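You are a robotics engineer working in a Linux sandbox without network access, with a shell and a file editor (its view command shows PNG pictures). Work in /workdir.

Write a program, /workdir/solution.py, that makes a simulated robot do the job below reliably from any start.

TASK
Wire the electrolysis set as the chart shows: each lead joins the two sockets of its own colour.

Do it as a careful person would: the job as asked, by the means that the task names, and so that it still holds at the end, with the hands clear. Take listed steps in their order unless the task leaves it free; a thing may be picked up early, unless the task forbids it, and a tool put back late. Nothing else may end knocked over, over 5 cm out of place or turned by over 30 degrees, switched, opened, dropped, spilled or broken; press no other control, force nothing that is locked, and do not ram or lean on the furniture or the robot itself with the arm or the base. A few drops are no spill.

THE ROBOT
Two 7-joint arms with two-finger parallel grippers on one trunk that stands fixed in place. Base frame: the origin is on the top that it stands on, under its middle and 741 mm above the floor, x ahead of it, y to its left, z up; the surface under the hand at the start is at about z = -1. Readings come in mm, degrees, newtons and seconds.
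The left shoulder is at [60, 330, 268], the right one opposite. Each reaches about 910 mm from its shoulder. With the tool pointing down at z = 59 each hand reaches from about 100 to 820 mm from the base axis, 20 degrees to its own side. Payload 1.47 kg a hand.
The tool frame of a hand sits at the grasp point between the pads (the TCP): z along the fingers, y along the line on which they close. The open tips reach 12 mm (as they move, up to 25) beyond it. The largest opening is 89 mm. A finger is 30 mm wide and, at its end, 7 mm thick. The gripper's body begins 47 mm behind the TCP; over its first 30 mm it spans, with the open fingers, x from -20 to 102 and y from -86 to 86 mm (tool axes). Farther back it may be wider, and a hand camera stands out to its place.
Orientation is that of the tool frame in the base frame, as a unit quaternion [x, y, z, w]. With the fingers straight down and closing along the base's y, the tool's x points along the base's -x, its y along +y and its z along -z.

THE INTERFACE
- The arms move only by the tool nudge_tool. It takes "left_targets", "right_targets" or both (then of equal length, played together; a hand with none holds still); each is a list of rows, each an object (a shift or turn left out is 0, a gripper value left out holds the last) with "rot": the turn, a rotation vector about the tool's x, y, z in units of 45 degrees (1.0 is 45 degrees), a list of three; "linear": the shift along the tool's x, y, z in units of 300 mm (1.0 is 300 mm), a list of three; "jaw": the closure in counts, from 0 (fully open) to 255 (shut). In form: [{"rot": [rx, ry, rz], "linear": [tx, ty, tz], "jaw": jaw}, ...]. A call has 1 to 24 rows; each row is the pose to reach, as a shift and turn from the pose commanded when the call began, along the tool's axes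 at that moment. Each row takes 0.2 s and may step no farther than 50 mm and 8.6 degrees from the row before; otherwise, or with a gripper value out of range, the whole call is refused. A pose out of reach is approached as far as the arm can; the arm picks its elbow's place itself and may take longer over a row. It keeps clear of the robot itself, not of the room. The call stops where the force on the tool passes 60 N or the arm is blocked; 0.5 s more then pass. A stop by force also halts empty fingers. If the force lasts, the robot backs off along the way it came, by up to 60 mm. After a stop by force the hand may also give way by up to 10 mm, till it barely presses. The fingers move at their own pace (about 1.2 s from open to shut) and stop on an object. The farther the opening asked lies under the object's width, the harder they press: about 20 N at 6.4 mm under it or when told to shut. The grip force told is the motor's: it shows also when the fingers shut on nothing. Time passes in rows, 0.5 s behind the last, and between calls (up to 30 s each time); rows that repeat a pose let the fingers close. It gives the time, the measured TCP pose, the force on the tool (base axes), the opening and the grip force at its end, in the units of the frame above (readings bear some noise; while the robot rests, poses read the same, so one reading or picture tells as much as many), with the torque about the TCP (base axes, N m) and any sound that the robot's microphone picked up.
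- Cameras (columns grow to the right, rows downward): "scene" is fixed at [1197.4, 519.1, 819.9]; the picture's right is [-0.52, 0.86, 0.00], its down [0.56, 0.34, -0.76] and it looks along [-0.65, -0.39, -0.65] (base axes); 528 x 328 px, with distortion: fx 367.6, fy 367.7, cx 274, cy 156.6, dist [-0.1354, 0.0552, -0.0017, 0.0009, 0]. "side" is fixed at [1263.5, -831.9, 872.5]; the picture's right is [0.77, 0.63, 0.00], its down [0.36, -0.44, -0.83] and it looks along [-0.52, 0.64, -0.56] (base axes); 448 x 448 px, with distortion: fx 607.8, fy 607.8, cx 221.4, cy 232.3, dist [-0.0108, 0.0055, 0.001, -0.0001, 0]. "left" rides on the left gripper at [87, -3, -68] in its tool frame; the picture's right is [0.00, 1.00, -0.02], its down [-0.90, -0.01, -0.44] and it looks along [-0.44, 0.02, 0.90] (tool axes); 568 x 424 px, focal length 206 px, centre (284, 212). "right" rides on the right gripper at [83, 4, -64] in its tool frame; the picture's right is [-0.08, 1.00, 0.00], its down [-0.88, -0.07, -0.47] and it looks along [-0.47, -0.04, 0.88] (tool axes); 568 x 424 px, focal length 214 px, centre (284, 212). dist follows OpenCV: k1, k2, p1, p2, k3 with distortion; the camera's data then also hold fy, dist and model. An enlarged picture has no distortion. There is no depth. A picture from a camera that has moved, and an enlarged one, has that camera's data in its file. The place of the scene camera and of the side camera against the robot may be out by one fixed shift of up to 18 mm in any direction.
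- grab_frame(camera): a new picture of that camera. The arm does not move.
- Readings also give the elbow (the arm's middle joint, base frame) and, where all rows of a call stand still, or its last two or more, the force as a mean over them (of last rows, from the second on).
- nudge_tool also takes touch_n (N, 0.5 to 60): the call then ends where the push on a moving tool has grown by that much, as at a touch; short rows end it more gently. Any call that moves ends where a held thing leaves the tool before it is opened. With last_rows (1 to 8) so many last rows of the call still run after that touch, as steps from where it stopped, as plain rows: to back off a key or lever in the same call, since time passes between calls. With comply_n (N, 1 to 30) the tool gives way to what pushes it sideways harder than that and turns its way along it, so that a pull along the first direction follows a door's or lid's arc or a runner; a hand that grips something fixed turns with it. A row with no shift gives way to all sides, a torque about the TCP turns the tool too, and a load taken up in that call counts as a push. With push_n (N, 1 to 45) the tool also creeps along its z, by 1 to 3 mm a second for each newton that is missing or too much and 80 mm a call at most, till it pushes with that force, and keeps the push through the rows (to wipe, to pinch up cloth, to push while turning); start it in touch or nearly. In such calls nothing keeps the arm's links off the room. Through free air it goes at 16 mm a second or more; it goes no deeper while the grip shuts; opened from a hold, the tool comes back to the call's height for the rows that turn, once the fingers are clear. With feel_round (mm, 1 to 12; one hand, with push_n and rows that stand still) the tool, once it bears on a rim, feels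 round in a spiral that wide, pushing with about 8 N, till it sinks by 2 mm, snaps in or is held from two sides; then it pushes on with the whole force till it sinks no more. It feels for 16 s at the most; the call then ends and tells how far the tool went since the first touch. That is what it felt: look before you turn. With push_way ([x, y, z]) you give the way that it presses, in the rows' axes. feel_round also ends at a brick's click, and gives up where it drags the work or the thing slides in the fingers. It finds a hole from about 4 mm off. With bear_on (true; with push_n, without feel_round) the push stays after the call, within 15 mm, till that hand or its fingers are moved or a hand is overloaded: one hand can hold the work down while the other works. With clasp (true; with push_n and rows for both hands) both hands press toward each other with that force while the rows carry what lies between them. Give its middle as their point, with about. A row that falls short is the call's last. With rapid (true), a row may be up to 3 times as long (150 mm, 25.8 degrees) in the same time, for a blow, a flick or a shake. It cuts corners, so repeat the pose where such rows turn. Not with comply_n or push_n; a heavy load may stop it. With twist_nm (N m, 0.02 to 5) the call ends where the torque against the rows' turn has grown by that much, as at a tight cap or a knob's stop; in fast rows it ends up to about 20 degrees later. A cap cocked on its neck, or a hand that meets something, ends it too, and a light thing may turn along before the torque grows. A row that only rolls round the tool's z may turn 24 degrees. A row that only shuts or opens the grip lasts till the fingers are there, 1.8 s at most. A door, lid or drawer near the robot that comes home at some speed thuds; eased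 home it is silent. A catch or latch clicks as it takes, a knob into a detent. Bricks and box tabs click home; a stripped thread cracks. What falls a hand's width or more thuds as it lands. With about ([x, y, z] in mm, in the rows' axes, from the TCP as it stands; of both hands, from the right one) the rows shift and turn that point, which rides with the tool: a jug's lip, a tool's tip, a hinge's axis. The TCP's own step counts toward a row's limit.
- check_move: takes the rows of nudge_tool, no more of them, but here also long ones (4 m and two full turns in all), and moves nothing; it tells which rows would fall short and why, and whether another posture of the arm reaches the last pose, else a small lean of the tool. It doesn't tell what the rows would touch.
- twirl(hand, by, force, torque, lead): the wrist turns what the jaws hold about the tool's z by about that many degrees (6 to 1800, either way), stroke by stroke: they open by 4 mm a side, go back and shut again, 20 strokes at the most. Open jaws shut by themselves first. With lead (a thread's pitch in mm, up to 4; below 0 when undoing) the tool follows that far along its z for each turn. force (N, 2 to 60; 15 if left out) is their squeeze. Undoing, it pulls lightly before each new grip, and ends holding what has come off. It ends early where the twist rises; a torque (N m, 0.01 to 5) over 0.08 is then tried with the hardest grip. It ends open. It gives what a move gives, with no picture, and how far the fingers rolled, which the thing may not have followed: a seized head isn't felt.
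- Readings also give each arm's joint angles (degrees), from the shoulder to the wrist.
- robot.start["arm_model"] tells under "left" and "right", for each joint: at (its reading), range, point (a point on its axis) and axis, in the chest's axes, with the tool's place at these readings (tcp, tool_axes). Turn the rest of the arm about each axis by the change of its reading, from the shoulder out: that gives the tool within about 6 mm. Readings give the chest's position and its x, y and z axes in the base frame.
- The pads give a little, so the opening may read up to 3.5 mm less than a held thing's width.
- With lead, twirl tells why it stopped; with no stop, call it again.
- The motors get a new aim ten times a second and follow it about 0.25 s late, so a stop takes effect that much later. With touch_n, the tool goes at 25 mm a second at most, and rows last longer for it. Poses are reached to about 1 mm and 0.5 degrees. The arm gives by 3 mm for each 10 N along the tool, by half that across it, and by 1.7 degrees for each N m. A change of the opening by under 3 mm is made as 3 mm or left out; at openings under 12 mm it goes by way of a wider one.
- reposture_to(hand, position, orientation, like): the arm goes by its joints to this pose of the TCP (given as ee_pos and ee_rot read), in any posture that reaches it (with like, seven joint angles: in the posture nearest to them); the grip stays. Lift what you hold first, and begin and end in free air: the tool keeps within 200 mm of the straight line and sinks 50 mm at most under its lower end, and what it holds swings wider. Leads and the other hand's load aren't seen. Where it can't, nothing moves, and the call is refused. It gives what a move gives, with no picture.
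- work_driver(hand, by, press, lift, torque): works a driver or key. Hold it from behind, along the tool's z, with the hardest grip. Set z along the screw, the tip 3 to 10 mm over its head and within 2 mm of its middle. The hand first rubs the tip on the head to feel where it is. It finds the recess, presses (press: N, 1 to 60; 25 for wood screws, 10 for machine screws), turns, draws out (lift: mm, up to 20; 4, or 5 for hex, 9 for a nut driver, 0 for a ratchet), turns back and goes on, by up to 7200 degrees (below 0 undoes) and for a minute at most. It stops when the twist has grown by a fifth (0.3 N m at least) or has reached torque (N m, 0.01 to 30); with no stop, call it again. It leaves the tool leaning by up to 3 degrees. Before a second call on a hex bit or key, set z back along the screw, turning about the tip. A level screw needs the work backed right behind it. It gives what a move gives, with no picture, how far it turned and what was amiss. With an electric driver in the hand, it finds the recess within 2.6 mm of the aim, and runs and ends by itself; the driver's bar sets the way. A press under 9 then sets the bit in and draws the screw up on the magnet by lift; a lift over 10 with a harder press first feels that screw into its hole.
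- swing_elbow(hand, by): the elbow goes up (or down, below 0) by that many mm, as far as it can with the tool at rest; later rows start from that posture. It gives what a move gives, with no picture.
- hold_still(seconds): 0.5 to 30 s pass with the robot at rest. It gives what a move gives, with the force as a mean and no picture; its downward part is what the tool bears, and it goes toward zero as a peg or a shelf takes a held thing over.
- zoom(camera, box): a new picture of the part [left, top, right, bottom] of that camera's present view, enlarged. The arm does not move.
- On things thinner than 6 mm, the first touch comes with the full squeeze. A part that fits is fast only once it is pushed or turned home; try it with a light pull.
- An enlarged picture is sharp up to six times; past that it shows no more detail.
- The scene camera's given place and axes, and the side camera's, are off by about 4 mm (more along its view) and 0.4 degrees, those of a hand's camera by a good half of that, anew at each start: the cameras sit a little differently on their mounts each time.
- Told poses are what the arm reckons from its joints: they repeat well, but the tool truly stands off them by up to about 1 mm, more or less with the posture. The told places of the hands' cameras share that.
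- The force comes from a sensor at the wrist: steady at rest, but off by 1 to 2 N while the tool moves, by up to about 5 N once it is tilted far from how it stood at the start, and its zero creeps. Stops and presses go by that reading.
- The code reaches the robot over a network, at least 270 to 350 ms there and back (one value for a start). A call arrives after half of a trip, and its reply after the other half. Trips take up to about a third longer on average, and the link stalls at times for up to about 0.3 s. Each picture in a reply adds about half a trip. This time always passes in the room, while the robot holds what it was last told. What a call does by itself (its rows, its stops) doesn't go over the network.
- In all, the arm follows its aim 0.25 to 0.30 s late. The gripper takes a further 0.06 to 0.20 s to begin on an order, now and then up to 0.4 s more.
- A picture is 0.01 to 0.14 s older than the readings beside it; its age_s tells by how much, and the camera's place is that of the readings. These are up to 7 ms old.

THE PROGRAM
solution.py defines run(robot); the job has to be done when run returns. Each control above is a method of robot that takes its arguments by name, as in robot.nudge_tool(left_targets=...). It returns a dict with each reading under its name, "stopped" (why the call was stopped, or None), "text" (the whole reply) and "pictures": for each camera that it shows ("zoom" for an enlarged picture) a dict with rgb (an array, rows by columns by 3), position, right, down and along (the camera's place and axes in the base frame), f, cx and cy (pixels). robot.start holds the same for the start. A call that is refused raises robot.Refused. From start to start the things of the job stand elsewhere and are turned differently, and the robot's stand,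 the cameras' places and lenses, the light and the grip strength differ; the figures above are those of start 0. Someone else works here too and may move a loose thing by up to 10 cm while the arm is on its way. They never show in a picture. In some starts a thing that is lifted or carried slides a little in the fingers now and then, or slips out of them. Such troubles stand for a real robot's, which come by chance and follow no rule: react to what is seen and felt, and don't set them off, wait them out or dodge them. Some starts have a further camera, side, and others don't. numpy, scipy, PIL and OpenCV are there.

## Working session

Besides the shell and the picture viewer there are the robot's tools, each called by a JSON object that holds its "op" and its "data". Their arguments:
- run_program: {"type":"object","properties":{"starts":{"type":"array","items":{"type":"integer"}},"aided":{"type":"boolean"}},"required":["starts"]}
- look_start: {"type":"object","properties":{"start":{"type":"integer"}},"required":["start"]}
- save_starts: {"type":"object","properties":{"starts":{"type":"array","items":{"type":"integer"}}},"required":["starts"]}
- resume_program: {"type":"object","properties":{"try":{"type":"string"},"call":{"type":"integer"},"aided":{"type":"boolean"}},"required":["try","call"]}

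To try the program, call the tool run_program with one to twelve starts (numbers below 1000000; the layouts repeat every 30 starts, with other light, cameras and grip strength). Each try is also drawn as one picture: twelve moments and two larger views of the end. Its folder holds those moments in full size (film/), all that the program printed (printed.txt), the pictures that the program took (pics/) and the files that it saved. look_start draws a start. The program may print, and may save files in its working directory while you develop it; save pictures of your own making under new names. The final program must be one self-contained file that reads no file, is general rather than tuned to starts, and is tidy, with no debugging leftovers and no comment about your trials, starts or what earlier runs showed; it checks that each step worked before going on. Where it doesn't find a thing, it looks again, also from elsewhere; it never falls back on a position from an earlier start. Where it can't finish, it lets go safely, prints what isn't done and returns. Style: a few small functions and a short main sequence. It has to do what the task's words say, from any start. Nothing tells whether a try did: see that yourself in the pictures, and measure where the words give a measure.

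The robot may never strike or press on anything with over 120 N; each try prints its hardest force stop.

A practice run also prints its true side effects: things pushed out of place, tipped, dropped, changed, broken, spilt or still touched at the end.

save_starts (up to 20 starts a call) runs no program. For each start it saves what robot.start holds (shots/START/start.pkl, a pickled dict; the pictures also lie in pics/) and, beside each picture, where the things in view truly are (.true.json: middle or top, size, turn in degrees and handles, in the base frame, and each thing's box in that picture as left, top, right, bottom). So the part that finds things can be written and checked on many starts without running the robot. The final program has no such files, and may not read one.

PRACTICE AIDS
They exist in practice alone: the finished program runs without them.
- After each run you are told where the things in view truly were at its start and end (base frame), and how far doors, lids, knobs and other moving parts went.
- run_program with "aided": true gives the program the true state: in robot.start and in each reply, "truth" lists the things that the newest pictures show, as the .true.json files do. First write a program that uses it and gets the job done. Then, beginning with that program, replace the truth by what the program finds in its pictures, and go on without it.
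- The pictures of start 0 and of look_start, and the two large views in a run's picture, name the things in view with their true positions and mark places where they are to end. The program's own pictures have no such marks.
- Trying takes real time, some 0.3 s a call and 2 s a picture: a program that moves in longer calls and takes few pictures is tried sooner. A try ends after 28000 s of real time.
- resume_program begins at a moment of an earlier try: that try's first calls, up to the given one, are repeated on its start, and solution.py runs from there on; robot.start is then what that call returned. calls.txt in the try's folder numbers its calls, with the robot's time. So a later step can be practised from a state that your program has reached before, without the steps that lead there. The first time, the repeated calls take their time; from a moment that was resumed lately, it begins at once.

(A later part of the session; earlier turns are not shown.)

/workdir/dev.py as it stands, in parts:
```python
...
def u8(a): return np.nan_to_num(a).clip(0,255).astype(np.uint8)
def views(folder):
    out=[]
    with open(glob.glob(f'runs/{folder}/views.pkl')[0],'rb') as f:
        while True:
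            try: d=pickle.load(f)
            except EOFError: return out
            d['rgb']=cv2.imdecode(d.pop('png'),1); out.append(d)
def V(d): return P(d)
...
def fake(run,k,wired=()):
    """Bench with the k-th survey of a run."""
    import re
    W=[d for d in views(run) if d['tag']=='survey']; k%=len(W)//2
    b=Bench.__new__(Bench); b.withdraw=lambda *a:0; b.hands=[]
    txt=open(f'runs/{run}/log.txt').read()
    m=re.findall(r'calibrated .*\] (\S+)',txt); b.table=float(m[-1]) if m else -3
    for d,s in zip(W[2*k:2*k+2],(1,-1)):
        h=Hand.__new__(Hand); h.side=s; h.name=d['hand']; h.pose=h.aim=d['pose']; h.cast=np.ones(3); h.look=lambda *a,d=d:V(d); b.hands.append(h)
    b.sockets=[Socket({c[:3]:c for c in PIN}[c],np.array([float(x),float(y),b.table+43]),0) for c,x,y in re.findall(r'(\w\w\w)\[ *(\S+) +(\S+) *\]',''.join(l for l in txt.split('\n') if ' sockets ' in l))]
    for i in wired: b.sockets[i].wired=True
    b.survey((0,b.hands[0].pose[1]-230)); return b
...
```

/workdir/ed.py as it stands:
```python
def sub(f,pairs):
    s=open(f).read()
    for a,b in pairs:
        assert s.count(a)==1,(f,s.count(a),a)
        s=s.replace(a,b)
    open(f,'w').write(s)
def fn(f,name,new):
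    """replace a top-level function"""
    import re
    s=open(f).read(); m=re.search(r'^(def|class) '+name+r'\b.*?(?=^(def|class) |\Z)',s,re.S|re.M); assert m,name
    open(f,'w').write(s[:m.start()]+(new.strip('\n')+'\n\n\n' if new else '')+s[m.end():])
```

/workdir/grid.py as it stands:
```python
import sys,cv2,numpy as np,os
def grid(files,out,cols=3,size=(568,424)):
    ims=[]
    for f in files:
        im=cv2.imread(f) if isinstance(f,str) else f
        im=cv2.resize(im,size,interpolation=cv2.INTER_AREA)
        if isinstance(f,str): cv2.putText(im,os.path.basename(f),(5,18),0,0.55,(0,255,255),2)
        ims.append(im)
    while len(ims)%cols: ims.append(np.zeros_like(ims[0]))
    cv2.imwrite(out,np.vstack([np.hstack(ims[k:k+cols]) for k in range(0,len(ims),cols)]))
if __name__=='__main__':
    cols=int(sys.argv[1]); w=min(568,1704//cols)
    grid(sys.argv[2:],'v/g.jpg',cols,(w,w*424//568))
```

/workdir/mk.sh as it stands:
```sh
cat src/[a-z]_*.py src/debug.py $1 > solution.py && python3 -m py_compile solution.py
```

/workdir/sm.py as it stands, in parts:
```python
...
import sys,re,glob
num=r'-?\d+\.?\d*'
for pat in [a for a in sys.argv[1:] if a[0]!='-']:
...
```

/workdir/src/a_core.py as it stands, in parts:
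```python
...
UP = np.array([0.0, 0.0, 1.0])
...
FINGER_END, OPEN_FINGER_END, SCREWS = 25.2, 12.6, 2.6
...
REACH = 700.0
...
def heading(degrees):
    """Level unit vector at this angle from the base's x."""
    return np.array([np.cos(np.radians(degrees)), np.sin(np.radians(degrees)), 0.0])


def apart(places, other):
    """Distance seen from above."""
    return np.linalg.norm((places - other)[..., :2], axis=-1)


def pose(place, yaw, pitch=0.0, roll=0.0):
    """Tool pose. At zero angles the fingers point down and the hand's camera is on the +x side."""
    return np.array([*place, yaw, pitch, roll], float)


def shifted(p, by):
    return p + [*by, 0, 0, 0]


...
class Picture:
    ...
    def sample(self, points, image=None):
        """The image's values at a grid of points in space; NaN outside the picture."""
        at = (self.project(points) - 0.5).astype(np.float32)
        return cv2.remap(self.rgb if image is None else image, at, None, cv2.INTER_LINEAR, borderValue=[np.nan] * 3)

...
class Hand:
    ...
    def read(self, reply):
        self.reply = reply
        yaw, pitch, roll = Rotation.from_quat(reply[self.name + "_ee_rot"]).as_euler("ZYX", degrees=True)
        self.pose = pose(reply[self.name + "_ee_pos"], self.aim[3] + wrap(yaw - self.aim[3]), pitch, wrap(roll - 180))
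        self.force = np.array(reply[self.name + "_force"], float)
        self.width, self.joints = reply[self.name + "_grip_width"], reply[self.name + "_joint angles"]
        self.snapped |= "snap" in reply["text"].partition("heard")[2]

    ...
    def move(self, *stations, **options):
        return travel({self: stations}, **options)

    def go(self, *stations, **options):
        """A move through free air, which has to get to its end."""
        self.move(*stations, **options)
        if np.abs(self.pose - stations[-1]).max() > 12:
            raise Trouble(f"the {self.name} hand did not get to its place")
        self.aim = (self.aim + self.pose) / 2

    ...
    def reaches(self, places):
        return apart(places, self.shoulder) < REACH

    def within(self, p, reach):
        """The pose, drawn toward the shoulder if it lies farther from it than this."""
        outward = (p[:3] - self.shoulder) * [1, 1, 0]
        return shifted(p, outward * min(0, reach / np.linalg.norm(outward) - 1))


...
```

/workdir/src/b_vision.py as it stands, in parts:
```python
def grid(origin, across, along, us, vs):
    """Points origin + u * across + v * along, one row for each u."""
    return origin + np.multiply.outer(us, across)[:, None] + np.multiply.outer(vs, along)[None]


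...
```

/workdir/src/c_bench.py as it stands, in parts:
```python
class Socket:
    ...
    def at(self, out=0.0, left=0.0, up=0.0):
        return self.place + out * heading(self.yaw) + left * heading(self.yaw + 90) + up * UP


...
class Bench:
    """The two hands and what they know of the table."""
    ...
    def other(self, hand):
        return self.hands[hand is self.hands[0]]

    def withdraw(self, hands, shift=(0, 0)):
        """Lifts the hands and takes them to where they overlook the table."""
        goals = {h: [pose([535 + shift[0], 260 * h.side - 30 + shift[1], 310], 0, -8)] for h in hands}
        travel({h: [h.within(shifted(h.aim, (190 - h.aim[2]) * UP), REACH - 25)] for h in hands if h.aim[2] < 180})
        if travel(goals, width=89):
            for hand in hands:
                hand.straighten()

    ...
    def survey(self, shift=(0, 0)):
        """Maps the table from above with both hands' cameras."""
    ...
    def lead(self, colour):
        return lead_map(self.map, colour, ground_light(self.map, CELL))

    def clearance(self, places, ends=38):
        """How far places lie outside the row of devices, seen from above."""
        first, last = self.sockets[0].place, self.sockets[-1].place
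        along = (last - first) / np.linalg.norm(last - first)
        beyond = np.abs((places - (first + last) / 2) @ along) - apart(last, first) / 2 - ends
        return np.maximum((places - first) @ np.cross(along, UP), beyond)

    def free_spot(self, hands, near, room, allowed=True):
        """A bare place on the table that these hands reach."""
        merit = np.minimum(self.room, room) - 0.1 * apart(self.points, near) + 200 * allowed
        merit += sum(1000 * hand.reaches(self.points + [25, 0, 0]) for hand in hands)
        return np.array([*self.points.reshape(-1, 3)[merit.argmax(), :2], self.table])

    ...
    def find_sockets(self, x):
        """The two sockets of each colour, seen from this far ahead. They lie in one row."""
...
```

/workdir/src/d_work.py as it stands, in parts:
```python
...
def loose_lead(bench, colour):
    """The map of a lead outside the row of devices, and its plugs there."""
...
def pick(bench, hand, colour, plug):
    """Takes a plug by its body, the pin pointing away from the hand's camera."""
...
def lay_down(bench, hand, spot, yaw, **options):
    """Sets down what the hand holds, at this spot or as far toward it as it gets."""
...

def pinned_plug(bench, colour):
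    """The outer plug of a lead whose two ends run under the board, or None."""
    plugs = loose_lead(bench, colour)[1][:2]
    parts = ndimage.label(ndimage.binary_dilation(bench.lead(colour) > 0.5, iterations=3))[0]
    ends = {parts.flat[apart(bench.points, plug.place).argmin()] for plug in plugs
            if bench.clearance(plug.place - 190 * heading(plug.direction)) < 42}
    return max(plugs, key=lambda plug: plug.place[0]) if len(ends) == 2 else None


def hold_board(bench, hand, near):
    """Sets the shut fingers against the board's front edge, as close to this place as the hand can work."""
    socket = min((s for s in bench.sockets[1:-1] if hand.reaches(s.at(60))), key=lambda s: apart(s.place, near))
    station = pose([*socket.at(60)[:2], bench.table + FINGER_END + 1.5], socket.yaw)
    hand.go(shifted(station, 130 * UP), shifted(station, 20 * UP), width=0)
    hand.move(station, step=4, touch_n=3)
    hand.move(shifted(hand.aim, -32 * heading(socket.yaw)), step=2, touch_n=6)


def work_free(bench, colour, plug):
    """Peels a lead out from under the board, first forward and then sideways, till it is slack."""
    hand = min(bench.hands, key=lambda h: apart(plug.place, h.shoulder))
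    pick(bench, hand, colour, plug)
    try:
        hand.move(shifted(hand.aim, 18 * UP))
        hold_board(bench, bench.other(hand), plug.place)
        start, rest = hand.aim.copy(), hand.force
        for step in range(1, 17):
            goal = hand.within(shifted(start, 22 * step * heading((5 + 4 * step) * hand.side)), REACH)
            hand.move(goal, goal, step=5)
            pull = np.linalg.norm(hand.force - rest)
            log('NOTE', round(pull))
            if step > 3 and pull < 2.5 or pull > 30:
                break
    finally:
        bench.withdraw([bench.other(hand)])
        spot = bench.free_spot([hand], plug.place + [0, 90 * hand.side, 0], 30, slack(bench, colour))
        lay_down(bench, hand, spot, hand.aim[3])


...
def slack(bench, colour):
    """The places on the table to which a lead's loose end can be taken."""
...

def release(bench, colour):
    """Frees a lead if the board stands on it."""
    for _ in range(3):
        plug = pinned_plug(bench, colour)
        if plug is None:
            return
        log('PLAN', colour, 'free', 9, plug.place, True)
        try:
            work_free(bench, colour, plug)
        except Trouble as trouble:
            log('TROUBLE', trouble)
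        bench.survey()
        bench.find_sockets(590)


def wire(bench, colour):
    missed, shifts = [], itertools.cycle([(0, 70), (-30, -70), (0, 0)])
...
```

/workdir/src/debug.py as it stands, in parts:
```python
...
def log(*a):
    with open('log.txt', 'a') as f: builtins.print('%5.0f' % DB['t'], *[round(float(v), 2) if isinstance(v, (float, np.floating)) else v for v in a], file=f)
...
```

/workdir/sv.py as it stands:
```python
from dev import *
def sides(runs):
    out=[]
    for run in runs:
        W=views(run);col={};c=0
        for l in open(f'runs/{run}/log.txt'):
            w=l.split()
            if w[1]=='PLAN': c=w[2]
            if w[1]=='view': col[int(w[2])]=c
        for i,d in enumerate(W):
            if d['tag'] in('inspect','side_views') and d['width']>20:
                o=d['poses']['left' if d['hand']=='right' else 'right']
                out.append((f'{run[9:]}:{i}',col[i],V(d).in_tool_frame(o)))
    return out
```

View /workdir/v/g.jpg

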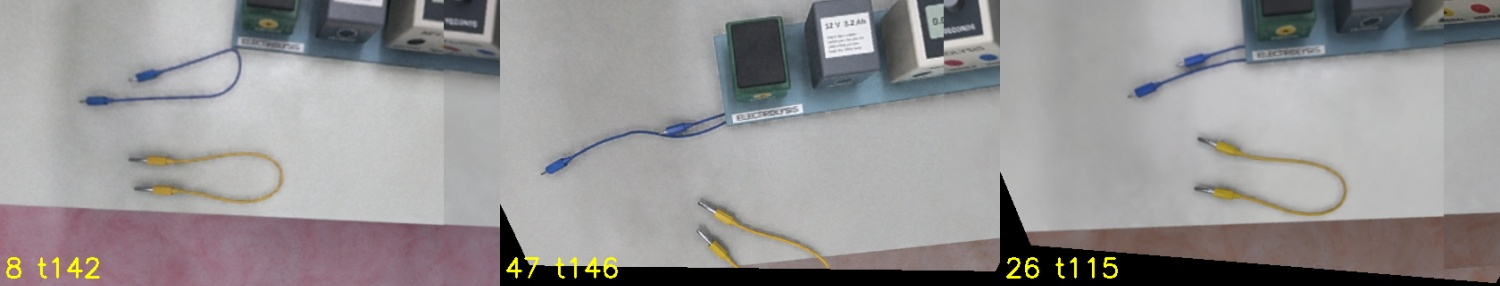

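```bash
cd /workdir && for r in 021_start8 021_start47 021_start26; do grep PULL runs/$r/log.txt | cut -c12-80 | tr -s ' ' | tr '\n' ';'; echo; done; python3 - <<'E'
import numpy as np
np.set_printoptions(precision=0,suppress=True,linewidth=200)
for r,t0,t1 in (('023_start26',55,85),('023_start47',66,112)):
    j=np.loadtxt(f'runs/{r}/joints.txt'); j=j[(j[:,1]>t0)&(j[:,1]<t1)]
    print(r); print('; '.join(' '.join('%.0f'%v for v in x[[0,1,2,3,4,5,18,19,20]])+' %.1f'%x[21] for x in j))
E
```

```text
[ 559. -414.] [-10. 14. -2.] 0.0 12.8;[ 584. -436.] [-6. 6. -0.] 0.0 12.8;[ 606. -452.] [-8. 6. -1.] -0.0 12.8;[ 631. -473.] [ 1. -1. 0.] 0.0 12.8;
[ 637. -379.] [-5. 8. -1.] -1.0 12.9;[ 659. -397.] [-6. 6. -1.] 0.0 12.9;[ 681. -413.] [-6. 5. -1.] -1.0 12.9;[ 703. -429.] [-6. 5. -0.] -1.0 12.9;[ 725. -445.] [-7. 5. -1.] -1.0 12.9;[ 746. -460.] [-9. 6. -0.] -1.0 13.3;[ 766. -475.] [-12. 8. -1.] -1.0 13.3;
[ 544. -352.] [-6. 10. -1.] -1.0 13.3;[ 564. -366.] [-9. 11. -1.] -1.0 13.3;[ 589. -387.] [-6. 4. -0.] -1.0 13.3;[ 611. -403.] [-6. 3. 0.] -1.0 13.3;[ 633. -417.] [-8. 4. 0.] -1.0 13.3;[ 654. -432.] [-9. 4. 0.] -1.0 13.3;[ 675. -446.] [-12. 6. 0.] -0.0 13.3;
023_start26
-1 57 527 -345 42 108 0 0 -0 21.7; -1 60 528 -346 22 108 0 0 0 21.7; -1 62 527 -345 23 108 -0 1 -0 13.3; -1 62 527 -344 40 108 -1 3 -1 13.3; 1 65 513 -142 42 4 -0 -0 -0 0.0; 1 67 513 -141 22 4 -0 -0 0 0.0; 1 71 492 -142 23 4 0 0 0 0.0; -1 73 545 -340 36 108 -6 10 -3 13.3; -1 75 561 -339 33 109 -14 19 -4 13.3; -1 77 578 -344 31 109 -20 22 -2 13.3; -1 79 595 -355 30 110 -24 23 -2 13.6; 1 80 493 -142 189 4 -0 0 -0 0.0; 1 83 538 229 311 -0 -0 -0 -0 88.7; -1 85 531 -435 62 108 -2 12 -4 13.3
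023_start47
-1 67 619 -369 17 108 0 -0 1 22.1; -1 69 619 -368 18 108 0 0 0 12.9; -1 70 617 -368 35 108 -1 2 -0 12.9; 1 73 582 -60 38 8 0 -0 0 0.0; 1 75 581 -60 18 8 -0 0 1 0.0; 1 78 561 -63 18 9 2 0 1 0.0; -1 80 637 -364 32 108 -5 9 -2 12.9; -1 82 655 -366 30 109 -10 13 -2 13.3; -1 85 673 -373 28 109 -14 15 -2 13.3; -1 87 692 -385 27 109 -17 16 -2 13.3; -1 89 709 -400 26 109 -18 15 -2 13.3; -1 91 726 -419 26 109 -17 14 -1 13.3; -1 93 740 -441 27 109 -15 13 -1 13.3; -1 95 739 -460 28 109 -14 13 -1 13.3; -1 97 735 -479 28 109 -13 14 -1 12.9; -1 99 729 -500 27 109 -13 16 -1 12.9; -1 101 723 -520 26 109 -13 18 -1 12.9; -1 103 717 -544 27 109 -12 18 -1 12.9; -1 106 709 -571 28 109 -8 16 -1 12.9; -1 108 699 -595 28 109 -8 17 -1 13.3; -1 109 696 -620 34 108 0 0 0 0.0; 1 111 562 -62 190 8 0 0 -0 0.0
```

```bash
cd /workdir && sed -n '30,42p' runs/023_start26/calls.txt | cut -c1-120; cat > src/exp5.py <<'E'
def run(robot):
    bench = Bench(robot); L, R = bench.hands
    out = heading(4); edge = L.pose.copy(); start = R.aim.copy(); res = []
    g = shifted(edge, -20 * out); L.move(g, g, step=5); R.read(L.reply)
    res.append(f"P {(L.pose - edge)[0]:.0f} {L.force.round()} {R.force.round()}")
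    for step in range(1, 15):
        goal = R.within(shifted(start, 22 * step * heading(-(5 + 4 * step))), REACH)
        R.move(goal, goal, step=5); L.read(R.reply)
        res.append(f"{(L.pose - edge)[0]:.0f} {L.force.round()} {R.force.round()}")
        if step > 3 and np.linalg.norm(R.force) < 3: break
    print('; '.join(res).replace('.', '').replace('  ', ' '))
E
sh mk.sh src/exp5.py
```

```text
30 62.5 s nudge_tool
31 65.3 s nudge_tool
32 67.1 s nudge_tool
33 70.7 s nudge_tool
34 72.7 s nudge_tool
35 74.6 s nudge_tool
36 76.7 s nudge_tool
37 78.7 s nudge_tool
38 80.2 s nudge_tool
39 82.8 s nudge_tool
40 84.9 s nudge_tool
41 87.5 s nudge_tool
42 90.7 s nudge_tool
```

{"op": "resume_program", "data": {"try": "023_start26", "call": 33}}

```text
start 26: the program ran to its end; ended at 101 s after 16 calls; force stops 0; side effects: epil board is still touched; epil blue lead a is still touched; picture: runs/024_start26/film.png
truly, at the start (base frame, mm): red lead middle [545.0, 254.0, -1.0]; red plug middle [602.0, 167.0, 2.0], turned -154.0 degrees; red plug middle [566.0, 147.0, 2.0], turned 25.0 degrees; yellow lead middle [663.0, -237.0, -1.0]; yellow plug middle [676.0, -345.0, 2.0], turned -15.0 degrees; yellow plug middle [581.0, -340.0, 2.0], turned -34.0 degrees; blue lead middle [473.0, -264.0, -2.0]; blue plug middle [530.0, -355.0, 2.0], turned -162.0 degrees; blue plug middle [489.0, -371.0, 2.0], turned 12.0 degrees; black lead middle [552.0, 305.0, 0.0]; black plug middle [606.0, 216.0, 2.0], turned -174.0 degrees; black plug middle [502.0, 192.0, 2.0], turned 164.0 degrees; battery block middle [405.0, -149.0, 39.0], turned 95.0 degrees; foot switch middle [416.0, -257.0, 40.0], turned 95.0 degrees; hand electrode middle [381.0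, 185.0, 43.0], turned 95.0 degrees; needle dock middle [372.0, 293.0, 65.0], turned 95.0 degrees
truly, at the end (base frame, mm): red lead middle [545.0, 254.0, -1.0]; red plug middle [602.0, 167.0, 2.0], turned -154.0 degrees; red plug middle [566.0, 147.0, 2.0], turned 25.0 degrees; yellow lead middle [655.0, -244.0, -1.0]; yellow plug middle [677.0, -349.0, 2.0], turned -9.0 degrees; yellow plug middle [604.0, -362.0, 2.0], turned -18.0 degrees; blue lead middle [601.0, -480.0, 4.0]; blue plug middle [685.0, -593.0, 19.0], turned -160.0 degrees; blue plug middle [611.0, -476.0, 2.0], turned 111.0 degrees; black lead middle [552.0, 305.0, 0.0]; black plug middle [606.0, 216.0, 2.0], turned -174.0 degrees; black plug middle [502.0, 192.0, 2.0], turned 164.0 degrees; battery block middle [395.0, -150.0, 36.0], turned 94.0 degrees; foot switch middle [405.0, -258.0, 37.0], turned 94.0 degrees; electrolysis board middle [393.0, 17.0, -1.0], turned 94.0 degrees; electrolysis unit middle [387.0, 17.0, 47.0], turned 94.0 degrees
P -6 [20 -6 -5] [-0 0 -0]; -6 [20 -6 -4] [-3 3 -1]; -6 [20 -5 -4] [-7 7 -2]; -6 [19 -5 -4] [-10  9 -2]; -6 [19 -5 -4] [-12 10 -2]; -6 [19 -5 -4] [-14 11 -2]; -6 [19 -5 -5] [-13 10 -2]; -7 [18 -5 -5] [-13 10 -2]; -7 [18 -5 -5] [-13 10 -2]; -7 [18 -4 -5] [-14 12 -2]; -8 [18 -5 -5] [-16 14 -2]; -8 [17 -5 -5] [-19 18 -2]; -8 [17 -5 -5] [-22 23 -2]; -10 [14 -4 -4] [ 0 0 -1]
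```

```bash
cd /workdir && python3 - <<'E'
from ed import *
f='src/d_work.py'
fn(f,'pinned_plug','''
def pinned(bench, colour):
    """Whether both ends of a lead run toward the board and are not seen to meet: its bend lies under it."""
    parts = ndimage.label(ndimage.binary_dilation(bench.lead(colour) > 0.5, iterations=3))[0]
    ends = {parts.flat[apart(bench.points, plug.place).argmin()] for plug in loose_lead(bench, colour)[1][:2]
            if bench.clearance(plug.place - 190 * heading(plug.direction)) < 42}
    return len(ends) == 2
''')
fn(f,'hold_board','''
def hold_board(bench, hand, near):
    """Presses the shut fingers against the board's front edge, as close to this place as the hand can work."""
    socket = min(bench.sockets[1:-1], key=lambda s: (not hand.reaches(s.at(60)), apart(s.place, near)))
    station, out = pose([*socket.at(60)[:2], bench.table + FINGER_END + 1.5], socket.yaw), heading(socket.yaw)
    hand.go(shifted(station, 130 * UP), shifted(station, 20 * UP), width=0)
    hand.move(station, step=4, touch_n=3)
    if not hand.move(shifted(hand.aim, -32 * out), step=2, touch_n=4):
        hand.move(shifted(hand.aim, -20 * out), step=5)
''')
fn(f,'work_free','''
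def peel(bench, colour, plug, most):
    """Pulls a lead from under the board, first forward and then sideways; True once it is slack."""
    hand = min(bench.hands, key=lambda h: apart(plug.place, h.shoulder))
    holder = bench.other(hand)
    pick(bench, hand, colour, plug)
    start, rest = shifted(hand.aim, 18 * UP), hand.force
    try:
        hold_board(bench, holder, plug.place)
        for step in range(17):
            goal = hand.within(shifted(start, 22 * step * heading((5 + 4 * step) * hand.side)), REACH)
            hand.move(goal, goal, step=5)
            pull = np.linalg.norm(hand.force - rest)
            log('NOTE', round(pull))
            if step > 4 and pull < 3.5 or pull > most:
                break
        return pull < 3.5 and hand.width > 11.5
    finally:
        holder.move(shifted(holder.pose, 12 * heading(holder.aim[3])), step=8)
        bench.withdraw([holder])
        near = 0.7 * hand.aim[:3] + 0.3 * plug.place
        lay_down(bench, hand, bench.free_spot([hand], near, 25, slack(bench, colour) & (bench.inside > 40)), hand.aim[3])
''')
fn(f,'release','''
def release(bench, colour):
    """Frees a lead that the board stands on, by its outer and its inner plug in turn."""
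    for end, most in zip((max, min, max, min), (23, 28, 34, 40)):
        plugs, free = loose_lead(bench, colour)[1][:2], False
        try:
            log('PLAN', colour, 'free', 9, end(plugs, key=lambda plug: plug.place[0]).place, True)
            free = plugs and peel(bench, colour, end(plugs, key=lambda plug: plug.place[0]), most)
        except Trouble as trouble:
            log('TROUBLE', trouble)
        bench.survey()
        bench.find_sockets(590)
        if free:
            return True
    return False
''')
sub(f,[('''        release(bench, colour)
''','''        if pinned(bench, colour):
            release(bench, colour)
''')])
E
sh mk.sh
```

```text
(no output)
```

{"op": "run_program", "data": {"starts": [47,26,12,5], "aided": true}}

```text
start 47: the program ran to its end; ended at 1022 s after 521 calls; force stops 0; side effects: none; picture: runs/025_start47/film.png
truly, at the start (base frame, mm): red lead middle [624.0, 236.0, -5.0]; red plug middle [687.0, 145.0, -2.0], turned -155.0 degrees; red plug middle [607.0, 123.0, -2.0], turned 6.0 degrees; yellow lead middle [783.0, -253.0, -12.0]; yellow plug middle [754.0, -353.0, 0.0], turned 159.0 degrees; yellow plug middle [710.0, -347.0, -2.0], turned 151.0 degrees; blue lead middle [567.0, -290.0, -5.0]; blue plug middle [624.0, -381.0, -2.0], turned -155.0 degrees; blue plug middle [587.0, -396.0, -2.0], turned -158.0 degrees; black lead middle [597.0, 347.0, -5.0]; black plug middle [666.0, 256.0, -2.0], turned -159.0 degrees; black plug middle [531.0, 239.0, -2.0], turned -26.0 degrees; hand electrode middle [440.0, 155.0, 38.0], turned 99.0 degrees; needle dock middle [422.0, 261.0, 60.0], turned 99.0 degrees; electrolysis unit middle [466.0, -9.0, 44.0], turned 99.0 degrees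; wiring chart middle [232.0, 1.0, 123.0], turned 84.0 degrees
truly, at the end (base frame, mm): red lead middle [539.0, 143.0, 15.0]; red plug middle [481.0, 8.0, 33.0], turned 102.0 degrees; red plug middle [446.0, 258.0, 33.0], turned -86.0 degrees; yellow lead middle [574.0, -139.0, 14.0]; yellow plug middle [482.0, -37.0, 33.0], turned 101.0 degrees; yellow plug middle [522.0, -283.0, 33.0], turned 98.0 degrees; blue lead middle [527.0, 146.0, 26.0]; blue plug middle [474.0, 53.0, 33.0], turned 99.0 degrees; blue plug middle [462.0, 153.0, 33.0], turned -83.0 degrees; black lead middle [602.0, -115.0, 14.0]; black plug middle [511.0, -178.0, 33.0], turned 109.0 degrees; black plug middle [497.0, -81.0, 33.0], turned -87.0 degrees; foot switch middle [473.0, -289.0, 32.0], turned 97.0 degrees; battery block middle [452.0, -186.0, 32.0], turned 97.0 degrees; needle dock middle [389.0, 250.0, 59.0], turned 99.0 degrees; hand electrode middle [405.0, 143.0, 37.0], turned 99.0 degrees
truly, parts that move: teal mailer left front ear turns from 90 (shut) to 0 (open) degrees: -0 at the start, -0 to -0 on the way, -0 at the end
22222222

start 26: the program ran to its end; ended at 1206 s after 672 calls; force stops 0; side effects: none; picture: runs/025_start26/film.png
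truly, at the start (base frame, mm): red lead middle [545.0, 254.0, -1.0]; red plug middle [602.0, 167.0, 2.0], turned -154.0 degrees; red plug middle [566.0, 147.0, 2.0], turned 25.0 degrees; yellow lead middle [663.0, -237.0, -1.0]; yellow plug middle [676.0, -345.0, 2.0], turned -15.0 degrees; yellow plug middle [581.0, -340.0, 2.0], turned -34.0 degrees; blue lead middle [473.0, -264.0, -2.0]; blue plug middle [530.0, -355.0, 2.0], turned -162.0 degrees; blue plug middle [489.0, -371.0, 2.0], turned 12.0 degrees; black lead middle [552.0, 305.0, 0.0]; black plug middle [606.0, 216.0, 2.0], turned -174.0 degrees; black plug middle [502.0, 192.0, 2.0], turned 164.0 degrees; battery block middle [405.0, -149.0, 39.0], turned 95.0 degrees; foot switch middle [416.0, -257.0, 40.0], turned 95.0 degrees; hand electrode middle [381.0, 185.0, 43.0], turned 95.0 degrees; needle dock middle [372.0, 293.0, 65.0], turned 95.0 degrees
truly, at the end (base frame, mm): red lead middle [492.0, 204.0, 14.0]; red plug middle [443.0, 91.0, 35.0], turned -89.0 degrees; red plug middle [421.0, 297.0, 37.0], turned -90.0 degrees; yellow lead middle [646.0, -240.0, -1.0]; yellow plug middle [677.0, -350.0, 2.0], turned 0.0 degrees; yellow plug middle [603.0, -354.0, 2.0], turned -11.0 degrees; blue lead middle [525.0, 190.0, 8.0]; blue plug middle [442.0, 117.0, 10.0], turned 107.0 degrees; blue plug middle [433.0, 192.0, 36.0], turned 120.0 degrees; black lead middle [589.0, -5.0, 14.0]; black plug middle [487.0, 9.0, 32.0], turned 154.0 degrees; black plug middle [541.0, -77.0, 4.0], turned 102.0 degrees; foot switch middle [396.0, -258.0, 37.0], turned 94.0 degrees; hand electrode middle [369.0, 186.0, 42.0], turned 96.0 degrees; needle dock middle [363.0, 293.0, 65.0], turned 94.0 degrees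; battery block middle [362.0, -157.0, 35.0], turned 91.0 degrees
00202002

start 12: the program ran to its end; ended at 667 s after 366 calls; force stops 0; side effects: none; picture: runs/025_start12/film.png
truly, at the start (base frame, mm): red lead middle [743.0, 97.0, -20.0]; red plug middle [668.0, -5.0, -1.0], turned 139.0 degrees; red plug middle [645.0, 106.0, -1.0], turned 95.0 degrees; yellow lead middle [625.0, -354.0, -4.0]; yellow plug middle [581.0, -471.0, -1.0], turned -89.0 degrees; yellow plug middle [578.0, -438.0, -1.0], turned -16.0 degrees; blue lead middle [485.0, -291.0, -3.0]; blue plug middle [499.0, -394.0, -1.0], turned -177.0 degrees; blue plug middle [458.0, -395.0, -1.0], turned 0.0 degrees; black lead middle [616.0, 225.0, -4.0]; black plug middle [552.0, 138.0, -1.0], turned -144.0 degrees; black plug middle [543.0, 164.0, -1.0], turned -40.0 degrees; battery block middle [386.0, -185.0, 34.0], turned 88.0 degrees; foot switch middle [382.0, -286.0, 34.0], turned 88.0 degrees; electrolysis unit middle [391.0, -28.0, 44.0], turned 88.0 degrees; electrolysis board middle [396.0, -28.0, -4.0], turned 88.0 degrees
truly, at the end (base frame, mm): red lead middle [533.0, 111.0, 16.0]; red plug middle [448.0, -7.0, 35.0], turned 89.0 degrees; red plug middle [455.0, 228.0, 35.0], turned 88.0 degrees; yellow lead middle [519.0, -173.0, 26.0]; yellow plug middle [439.0, -54.0, 35.0], turned 86.0 degrees; yellow plug middle [430.0, -288.0, 35.0], turned -96.0 degrees; blue lead middle [538.0, 95.0, 17.0]; blue plug middle [452.0, 127.0, 35.0], turned 89.0 degrees; blue plug middle [450.0, 39.0, 35.0], turned -98.0 degrees; black lead middle [533.0, -156.0, 15.0]; black plug middle [447.0, -102.0, 35.0], turned 116.0 degrees; black plug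 middle [443.0, -187.0, 35.0], turned -97.0 degrees; needle dock middle [396.0, 230.0, 62.0], turned 88.0 degrees; foot switch middle [379.0, -286.0, 34.0], turned 88.0 degrees; hand electrode middle [392.0, 129.0, 39.0], turned 89.0 degrees; battery block middle [382.0, -185.0, 34.0], turned 88.0 degrees
truly, parts that move: teal mailer left front ear turns from 90 (shut) to 0 (open) degrees: -0 at the start, -0 to -0 on the way, -0 at the end
22222222

start 5: the program ran to its end; ended at 752 s after 406 calls; force stops 0; side effects: none; picture: runs/025_start5/film.png
truly, at the start (base frame, mm): red lead middle [690.0, 204.0, 0.0]; red plug middle [692.0, 108.0, 2.0], turned -23.0 degrees; red plug middle [635.0, 101.0, 2.0], turned -19.0 degrees; yellow lead middle [671.0, -392.0, -1.0]; yellow plug middle [689.0, -493.0, 2.0], turned 179.0 degrees; yellow plug middle [631.0, -512.0, 2.0], turned -68.0 degrees; blue lead middle [557.0, -393.0, 0.0]; blue plug middle [571.0, -508.0, 2.0], turned 180.0 degrees; blue plug middle [488.0, -477.0, 2.0], turned -21.0 degrees; black lead middle [531.0, 176.0, 0.0]; black plug middle [539.0, 72.0, 3.0], turned 49.0 degrees; black plug middle [551.0, 84.0, 2.0], turned -143.0 degrees; battery block middle [415.0, -241.0, 35.0], turned 90.0 degrees; hand electrode middle [418.0, 76.0, 41.0], turned 90.0 degrees; wiring chart middle [218.0, -52.0, 124.0], turned 89.0 degrees; needle dock middle [419.0, 180.0, 63.0], turned 90.0 degrees
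truly, at the end (base frame, mm): red lead middle [550.0, 61.0, 16.0]; red plug middle [466.0, -60.0, 36.0], turned 97.0 degrees; red plug middle [474.0, 180.0, 36.0], turned -94.0 degrees; yellow lead middle [541.0, -214.0, 20.0]; yellow plug middle [460.0, -105.0, 37.0], turned 98.0 degrees; yellow plug middle [461.0, -344.0, 37.0], turned -92.0 degrees; blue lead middle [555.0, 42.0, 19.0]; blue plug middle [473.0, 77.0, 37.0], turned 89.0 degrees; blue plug middle [465.0, -15.0, 36.0], turned -91.0 degrees; black lead middle [512.0, 283.0, 0.0]; black plug middle [498.0, 184.0, 3.0], turned 119.0 degrees; black plug middle [517.0, 190.0, 2.0], turned -152.0 degrees; battery block middle [415.0, -241.0, 35.0], turned 90.0 degrees; needle dock middle [417.0, 180.0, 63.0], turned 90.0 degrees; foot switch middle [412.0, -344.0, 36.0], turned 89.0 degrees; hand electrode middle [416.0, 77.0, 41.0], turned 90.0 degrees
truly, parts that move: teal mailer left front ear turns from 90 (shut) to 0 (open) degrees: -0 at the start, -0 to -0 on the way, -0 at the end; teal mailer front wall turns from 90 (shut) to 0 (open) degrees: -0 at the start, -0 to -0 on the way, -0 at the end
20022222
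```

```bash
cd /workdir && (python3 sm.py '025_start47' 025_start12 025_start5; python3 sm.py -a 025_start26) | sed 's/\] \[NOTE//g' | cut -c1-230
```

```text
== 025_start47 15 steps
48 blu f9 (624,-380) gap0 w13 [NOTE 1 4 9 13 15 18 17 17 17 18 20 22 23]
136 blu f9 (589,-404) gap4 w13 [NOTE 5 15] [>> right [ 629. -407. 40. 108. 0. -0.] stopped in row 6 (right hand): the held thing left the tool; the comman 1 1 0 0] [T: a lead slipped out of the fingers]
207 blu f9 (699,-524) gap0 w13 [NOTE 1 0 3 5 7 1]
466 DRAW red l (564,34) gap-1 w3
494 red l7 (560,118) gap-1 w13 held(-24,19.5,-1) [landed 5.66] P(15mm,10N,S) e(0.2,-0.8)
720 blu l6 (580,-84) gap3 w3 [T: the blue plug could not be gripped]
939 yel r3 (752,-362) gap0 w13 held(-22,20.8,0) P(29mm,12N,S) e(1.2,0.2) [NOTE plugged 1.0 1.0 1.0 1.0 1.0 1.0 1.0 1.0]
== 025_start12 9 steps
586 yel r3 (581,-462) gap0 w13 held(-21,19.8,0) P(31mm,12N,S) e(0.5,-0.4) [NOTE plugged 1.0 1.0 1.0 1.0 1.0 1.0 1.0 1.0]
== 025_start5 15 steps
56 bla r2 (542,72) gap13 w0 [T: the black plug could not be gripped]
85 bla l2 (372,612) relay [T: the black plug was not in its place]
96 bla r2 (551,84) gap13 w0 [T: the black plug could not be gripped]
126 DRAW bla l (536,245) gap-0 w3
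153 bla r2 (540,145) gap13 w0 [T: the black plug could not be gripped]
182 bla r2 (560,148) gap13 w0 [T: the black plug could not be gripped]
210 bla l2 (372,611) relay [T: the black plug was not in its place]
227 DRAW bla l (560,294) gap-0 w3
669 yel r3 (688,-491) gap0 w13 held(-20,20.2,1) P(31mm,25N,S) e(3.2,2.3) [NOTE plugged 1.0 0.8 0.8 1.0 1.0 1.0 1.0 1.0]
== 025_start26 17 steps
48 blu f9 (534,-355) gap0 w13 [NOTE 1 5 11 15 20 21 19 18 19 19 23 28]
135 blu f9 (445,-376) gap0 w13 [NOTE 4 6 16 1 1 1]
214 bla l2 (606,215) gap-0 w13 held(-22,20.0,2) P(10mm,21N,S) e(0.1,-0.8)
288 bla r1 (508,160) gap0 w13 held(-21,19.8,1) P(1mm,12N) e(1.0,-0.5) hole(0.1,2.3,0.25) P(18mm,43N) e(1.8,-8.1) [NOTE boot 0.0]
391 DRAW bla r (561,-81) gap-0 w3 [>> right [558. -99. 62. -27. 0. 0.] stopped in row 4 (right hand): the force on the tool changed by as much as] [T: the right hand did not get to its place]
418 DRAW bla r (565,-75) gap-0 w3 [>> right [562. -92. 61. -20. 0. -0.] stopped in row 4 (right hand): the force on the tool changed by as much a] [T: the right hand did not get to its place]
445 bla r1 (491,-109) gap0 w13 held(-25,20.5,-17) [T: the black plug sat badly in the fingers]
501 bla r1 (566,-135) gap0 w13 held(-20,19.8,-13) P(2mm,12N) e(-0.0,-1.0) hole(-0.2,1.4,0.19) P(12mm,43N) e(3.2,-9.2) [NOTE boot 0.0]
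606 DRAW bla r (549,-119) gap-0 w3 [>> right [559. -6. 65. -48. -0. -0.] stopped in row 8 (right hand): the force on the tool changed by as much a]
638 bla r1 (515,-71) gap0 w13 held(-19,20.8,-17) [T: the black plug sat badly in the fingers]
682 red l7 (566,145) gap-0 w13 held(-22,19.5,0) P(14mm,20N,S) e(-0.5,-0.7)
758 red l4 (595,166) gap-0 w13 held(-22,20.0,1) P(14mm,20N,S) e(-1.2,-0.9)
829 blu r5 (526,-400) gap0 w13 held(-20,19.5,-6) P(2mm,13N) e(-0.3,-0.9) P(3mm,14N) e(-0.0,-2.4) hole(0.7,1.2,0.25) P(19mm,42N) e(2.6,-8.8) [NOTE boot 0.0]
955 blu r5 (622,-146) gap0 w13 held(-20,20.5,0) P(2mm,13N) e(1.4,-1.7) P(2mm,15N) e(0.9,-1.3) hole(0.7,1.7,0.25) P(22mm,44N) e(0.3,-5.5) [NOTE boot 0.0]
1077 blu l6 (509,115) gap3 w14 held(-21,23.5,-6) hole(1.4,-0.9,0.25) P(16mm,17N) e(4.3,-11.0) [NOTE boot 1.9]
1159 DRAW blu l (485,89) gap6 w3 [T: the left hand did not get to its place]
1181 DRAW blu l (481,220) gap1 w3 [T: the left hand did not get to its place plugged 0.0 1.0 0.8 0.0 0.0 0.0 1.0 1.0]
```

```bash
cd /workdir && cat t6.py t8.py; awk '$1>=288 && $1<=392' runs/025_start26/log.txt | grep -v "view\|plug " | cut -c1-130 | tr -s ' ' | head -40
```

```text
from dev import *
from grid import grid as G
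import sys
W=views(sys.argv[1]); ims=[]
for i,d in enumerate(W):
    if d['tag'] in sys.argv[3:] or str(i) in sys.argv[3:]:
        im=d['rgb'][::-1,::-1,::-1].copy(); cv2.putText(im,f"{i} {d['tag']} {d['t']:.0f}",(5,30),0,1,(0,255,255),2); ims.append(im)
c=int(sys.argv[2]); w=min(568,1680//c)
G(ims,'v/g.jpg',c,(w,w*424//568))
from sv import *
import sys,time
ims=[]; S=sides([a for a in sys.argv[1:] if ':' not in a and a[0]!='-']); only=[a for a in sys.argv[1:] if ':' in a]
n=3 if '-3' in sys.argv else 1
for k in range(0,len(S),n):
    name,c,_=S[k]; vs=[s[2] for s in S[k:k+n]]
    if only and name not in only: continue
    for v in vs: v.eye=v.eye-finger_shift(v,13.3)
    t=time.time();s,p,a,cov=fit_held_plug(vs,c); t=time.time()-t
    im=u8(1.3*DB['rgb'].transpose(1,0,2)[36:160,28:360])[...,::-1].copy()
    print(name,round(cov,1),end="; "); R=np.array([heading(a)[:2],heading(a+90)[:2]]); r=PIN_RADIUS[c]
    for q in np.array([(0,6.5),(0,-6.5),(2-PIN[c],r),(2-PIN[c],-r),(-PIN[c],0),(40,0)])@R+p[[0,2]]: cv2.circle(im,(int(round((q[0]+57)*4)),int(round((q[1]-5)*4))),2,(0,255,0),-1)
    cv2.putText(im,f"{name} {s:.1f} {a} {cov:.0f}",(170,18),0,.55,(0,255,255),1);ims.append(im)
print('%.1fs'%t)
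while len(ims)%5: ims.append(0*ims[0])
cv2.imwrite('v/a.png',np.vstack([np.hstack(ims[k:k+5]) for k in range(0,len(ims),5)]))
 288 PLAN black right 1 [507.5 160. 3.1] True
 294 socket [ 435.4 -143.3 39.6] 3.24 11.1 0.1 0.81
 299 fine 0.79 [506. 164. 3.1] 124.0
 306 pinch right [511.9 155.4 22.6 -55.9 0.1 0.1] gap 0.4 width 13.3
 317 held 0.0 3.66 [-21. 0. 19.8] 1
 331 backed 7.7 -0.94 [-0.8 -0.7 -0.1]
 333 hole [ 0. -0.1 0.4] 0.25
 335 push 0.0 -3.4 0.62 0.61 [0. 0. 0.] [-0.8 -0.7 -0.1] 0.0 13.3 False
 336 push -0.41 -0.73 0.07 -0.19 [-0.4 -0.1 0.4] [-0.1 -0.7 0. ] 0.0 13.3 False
 338 push 0.31 1.38 0.05 0.41 [0.3 0.2 0.5] [-0.1 -0.8 0. ] 0.0 13.3 False
 339 push 3.87 1.59 0.14 0.21 [ 3.9 -0.5 -1.2] [-0.2 -0.7 0.1] 0.0 13.3 False
 340 push 8.02 1.29 0.48 -0.59 [ 8. 0.5 -3.4] [-2.7 -0.7 0. ] 1.3 13.3 False
 342 push 11.33 1.51 0.77 -0.89 [11.3 0.8 -3.7] [-5.1 0.1 1. ] 1.3 13.3 False
 343 push 12.39 1.2 0.8 -0.59 [12.4 0.2 -2.4] [-7.6 -0.6 1.5] 2.9 13.3 False
 344 eased [-0.2 0.3 0.1] 0.99 -0.49 [-5.2 0.3 0.9]
 347 hole [-0. 0.1 2.3] 0.25
 349 push 0.0 -3.33 0.22 0.41 [0. 0. 0.] [-5.2 0.3 0.9] 0.0 13.3 False
 350 push 0.12 -0.35 -0.14 0.31 [0.1 0.3 0.2] [-5.1 0.3 1.2] -0.2 13.3 False
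 352 push -0.09 1.99 0.44 0.11 [-0.1 0.2 0. ] [-4.9 0. 0.8] -0.3 13.3 False
 353 push 0.02 4.17 0.01 0.11 [0. 0.4 0. ] [-4.7 -0.3 0.7] -0.3 13.3 False
 354 push 7.65 4.48 0.2 -1.69 [ 7.6 1.1 -1.6] [-3.2 -0.2 0.5] -0.3 13.3 False
 356 push 12.26 4.29 0.22 -2.49 [12.2 1.4 -1. ] [-4.9 0. 0.8] 1.2 13.3 False
 357 push 13.97 3.96 0.61 -3.29 [14. -0.1 -0.7] [-9. 0. 0.3] 3.5 13.3 False
 359 push 19.95 4.39 1.02 -4.19 [19.9 1.4 -2.5] [-14.4 1.6 1.5] 4.6 13.3 False
 360 push 25.43 4.78 0.85 -4.69 [25.4 1.2 -2.8] [-19.7 2.4 2.9] 5.4 13.3 False
 362 push 30.65 4.35 0.93 -5.19 [30.6 1.7 -5. ] [-27.1 3.9 4.9] 6.3 13.3 False
 363 push 32.23 6.13 0.8 -6.99 [32.3 -0.4 -2.4] [-27.5 2. 3.7] 6.8 13.3 False
 364 push 37.17 6.34 1.22 -7.49 [37.2 0.5 -3.5] [-28.8 2.3 4.2] 7.9 13.3 False
 366 push 39.28 7.64 1.07 -8.29 [39.3 0.8 -2.2] [-30.2 2.4 4.8] 9.2 13.3 False
 367 push 41.53 8.48 1.84 -8.89 [41.6 0. -1.4] [-32. 2.3 5.2] 10.7 13.3 False
 368 push 43.36 10.37 1.79 -9.29 [43.4 0.6 -1.4] [-33.1 3. 5.8] 11.5 13.3 False
 370 push 36.01 18.18 1.72 -8.79 [36.1 -0.5 2.4] [-33.6 2.9 5.7] 12.0 13.3 False
 372 eased [-0.2 0.3 -0.3] 1.81 -8.09 [-10.5 0.8 2.4]
 377 NOTE boot 0.0
 391 DRAW black right [561.2 -81.2 3.1] -26.97
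```

```bash
cd /workdir && cat > t14.py <<'E'
# line-up views rectified onto the socket face: t14.py run[:t0,t1] ...
from dev import *
import sys,re
ims=[]
for a in sys.argv[1:]:
  run,*tt=a.split(':'); W=views(run); t0,t1=map(int,tt[0].split(',')) if tt else (0,9999)
  for l in open(f'runs/{run}/log.txt'):
    w=l.split(); v=[float(x) for x in re.findall(r'-?\d+\.?\d*',l)]
    if w[1]=='socket': place,yaw=np.array(v[1:4]),v[4]
    if w[1]=='view' and w[3]=='line_up': k=int(w[2])
    if w[1]=='hole' and t0<=v[0]<=t1:
        t=np.arange(-15,15,.125); im=u8(1.25*V(W[k]).sample(grid(place,-UP,heading(yaw+90),np.arange(-14,30,.125),t)))[...,::-1].copy()
        cv2.circle(im,(120,112),2,(0,255,0),-1); e=np.array(v[1:4]); cv2.circle(im,(int(120+8*e@heading(yaw+90)),int(112-8*e[2])),2,(255,0,255),-1)
        cv2.putText(im,f"{run[9:]} {W[k]['hand'][0]} {v[0]:.0f}",(3,18),0,.6,(0,255,255),2); ims.append(im)
while len(ims)%6: ims.append(0*ims[0])
cv2.imwrite('v/g.jpg',np.vstack([np.hstack(ims[k:k+6]) for k in range(0,len(ims),6)]))
E
python3 t14.py 025_start26:200,360 025_start26:700,900; grep -h "calibrated\| socket " runs/025_start26/log.txt | tr -s ' ' | tr '\n' ';'; python3 t8.py -3 025_start26 >/dev/null
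```

```text
 21 calibrated [1.7 0.1 1.7] -4.7; 34 calibrated [-0.8 -2.4 -4. ] -3.9; 222 socket [433.2 -48.5 36.9] 3.49 11.1 0.12 0.85; 294 socket [ 435.4 -143.3 39.6] 3.24 11.1 0.1 0.81; 452 socket [ 426.5 -148. 39.5] 2.06 11.08 0.11 0.74; 507 socket [ 426.2 -148.1 39.4] 2.0 11.11 0.05 0.8; 644 socket [ 411.3 -153.9 40.3] 0.63 11.11 0.12 0.83; 688 socket [412.5 295.5 36.6] 3.38 11.14 0.14 0.54; 764 socket [426.9 42.5 36.5] 3.16 11.18 0.04 0.55; 838 socket [422.4 92.9 40.2] 4.08 11.12 0.05 0.43; 964 socket [417.1 91.9 40.1] 2.96 11.09 0.1 0.43; 1083 socket [417.3 186.7 36.6] 3.41 11.14 0.11 0.35;
```

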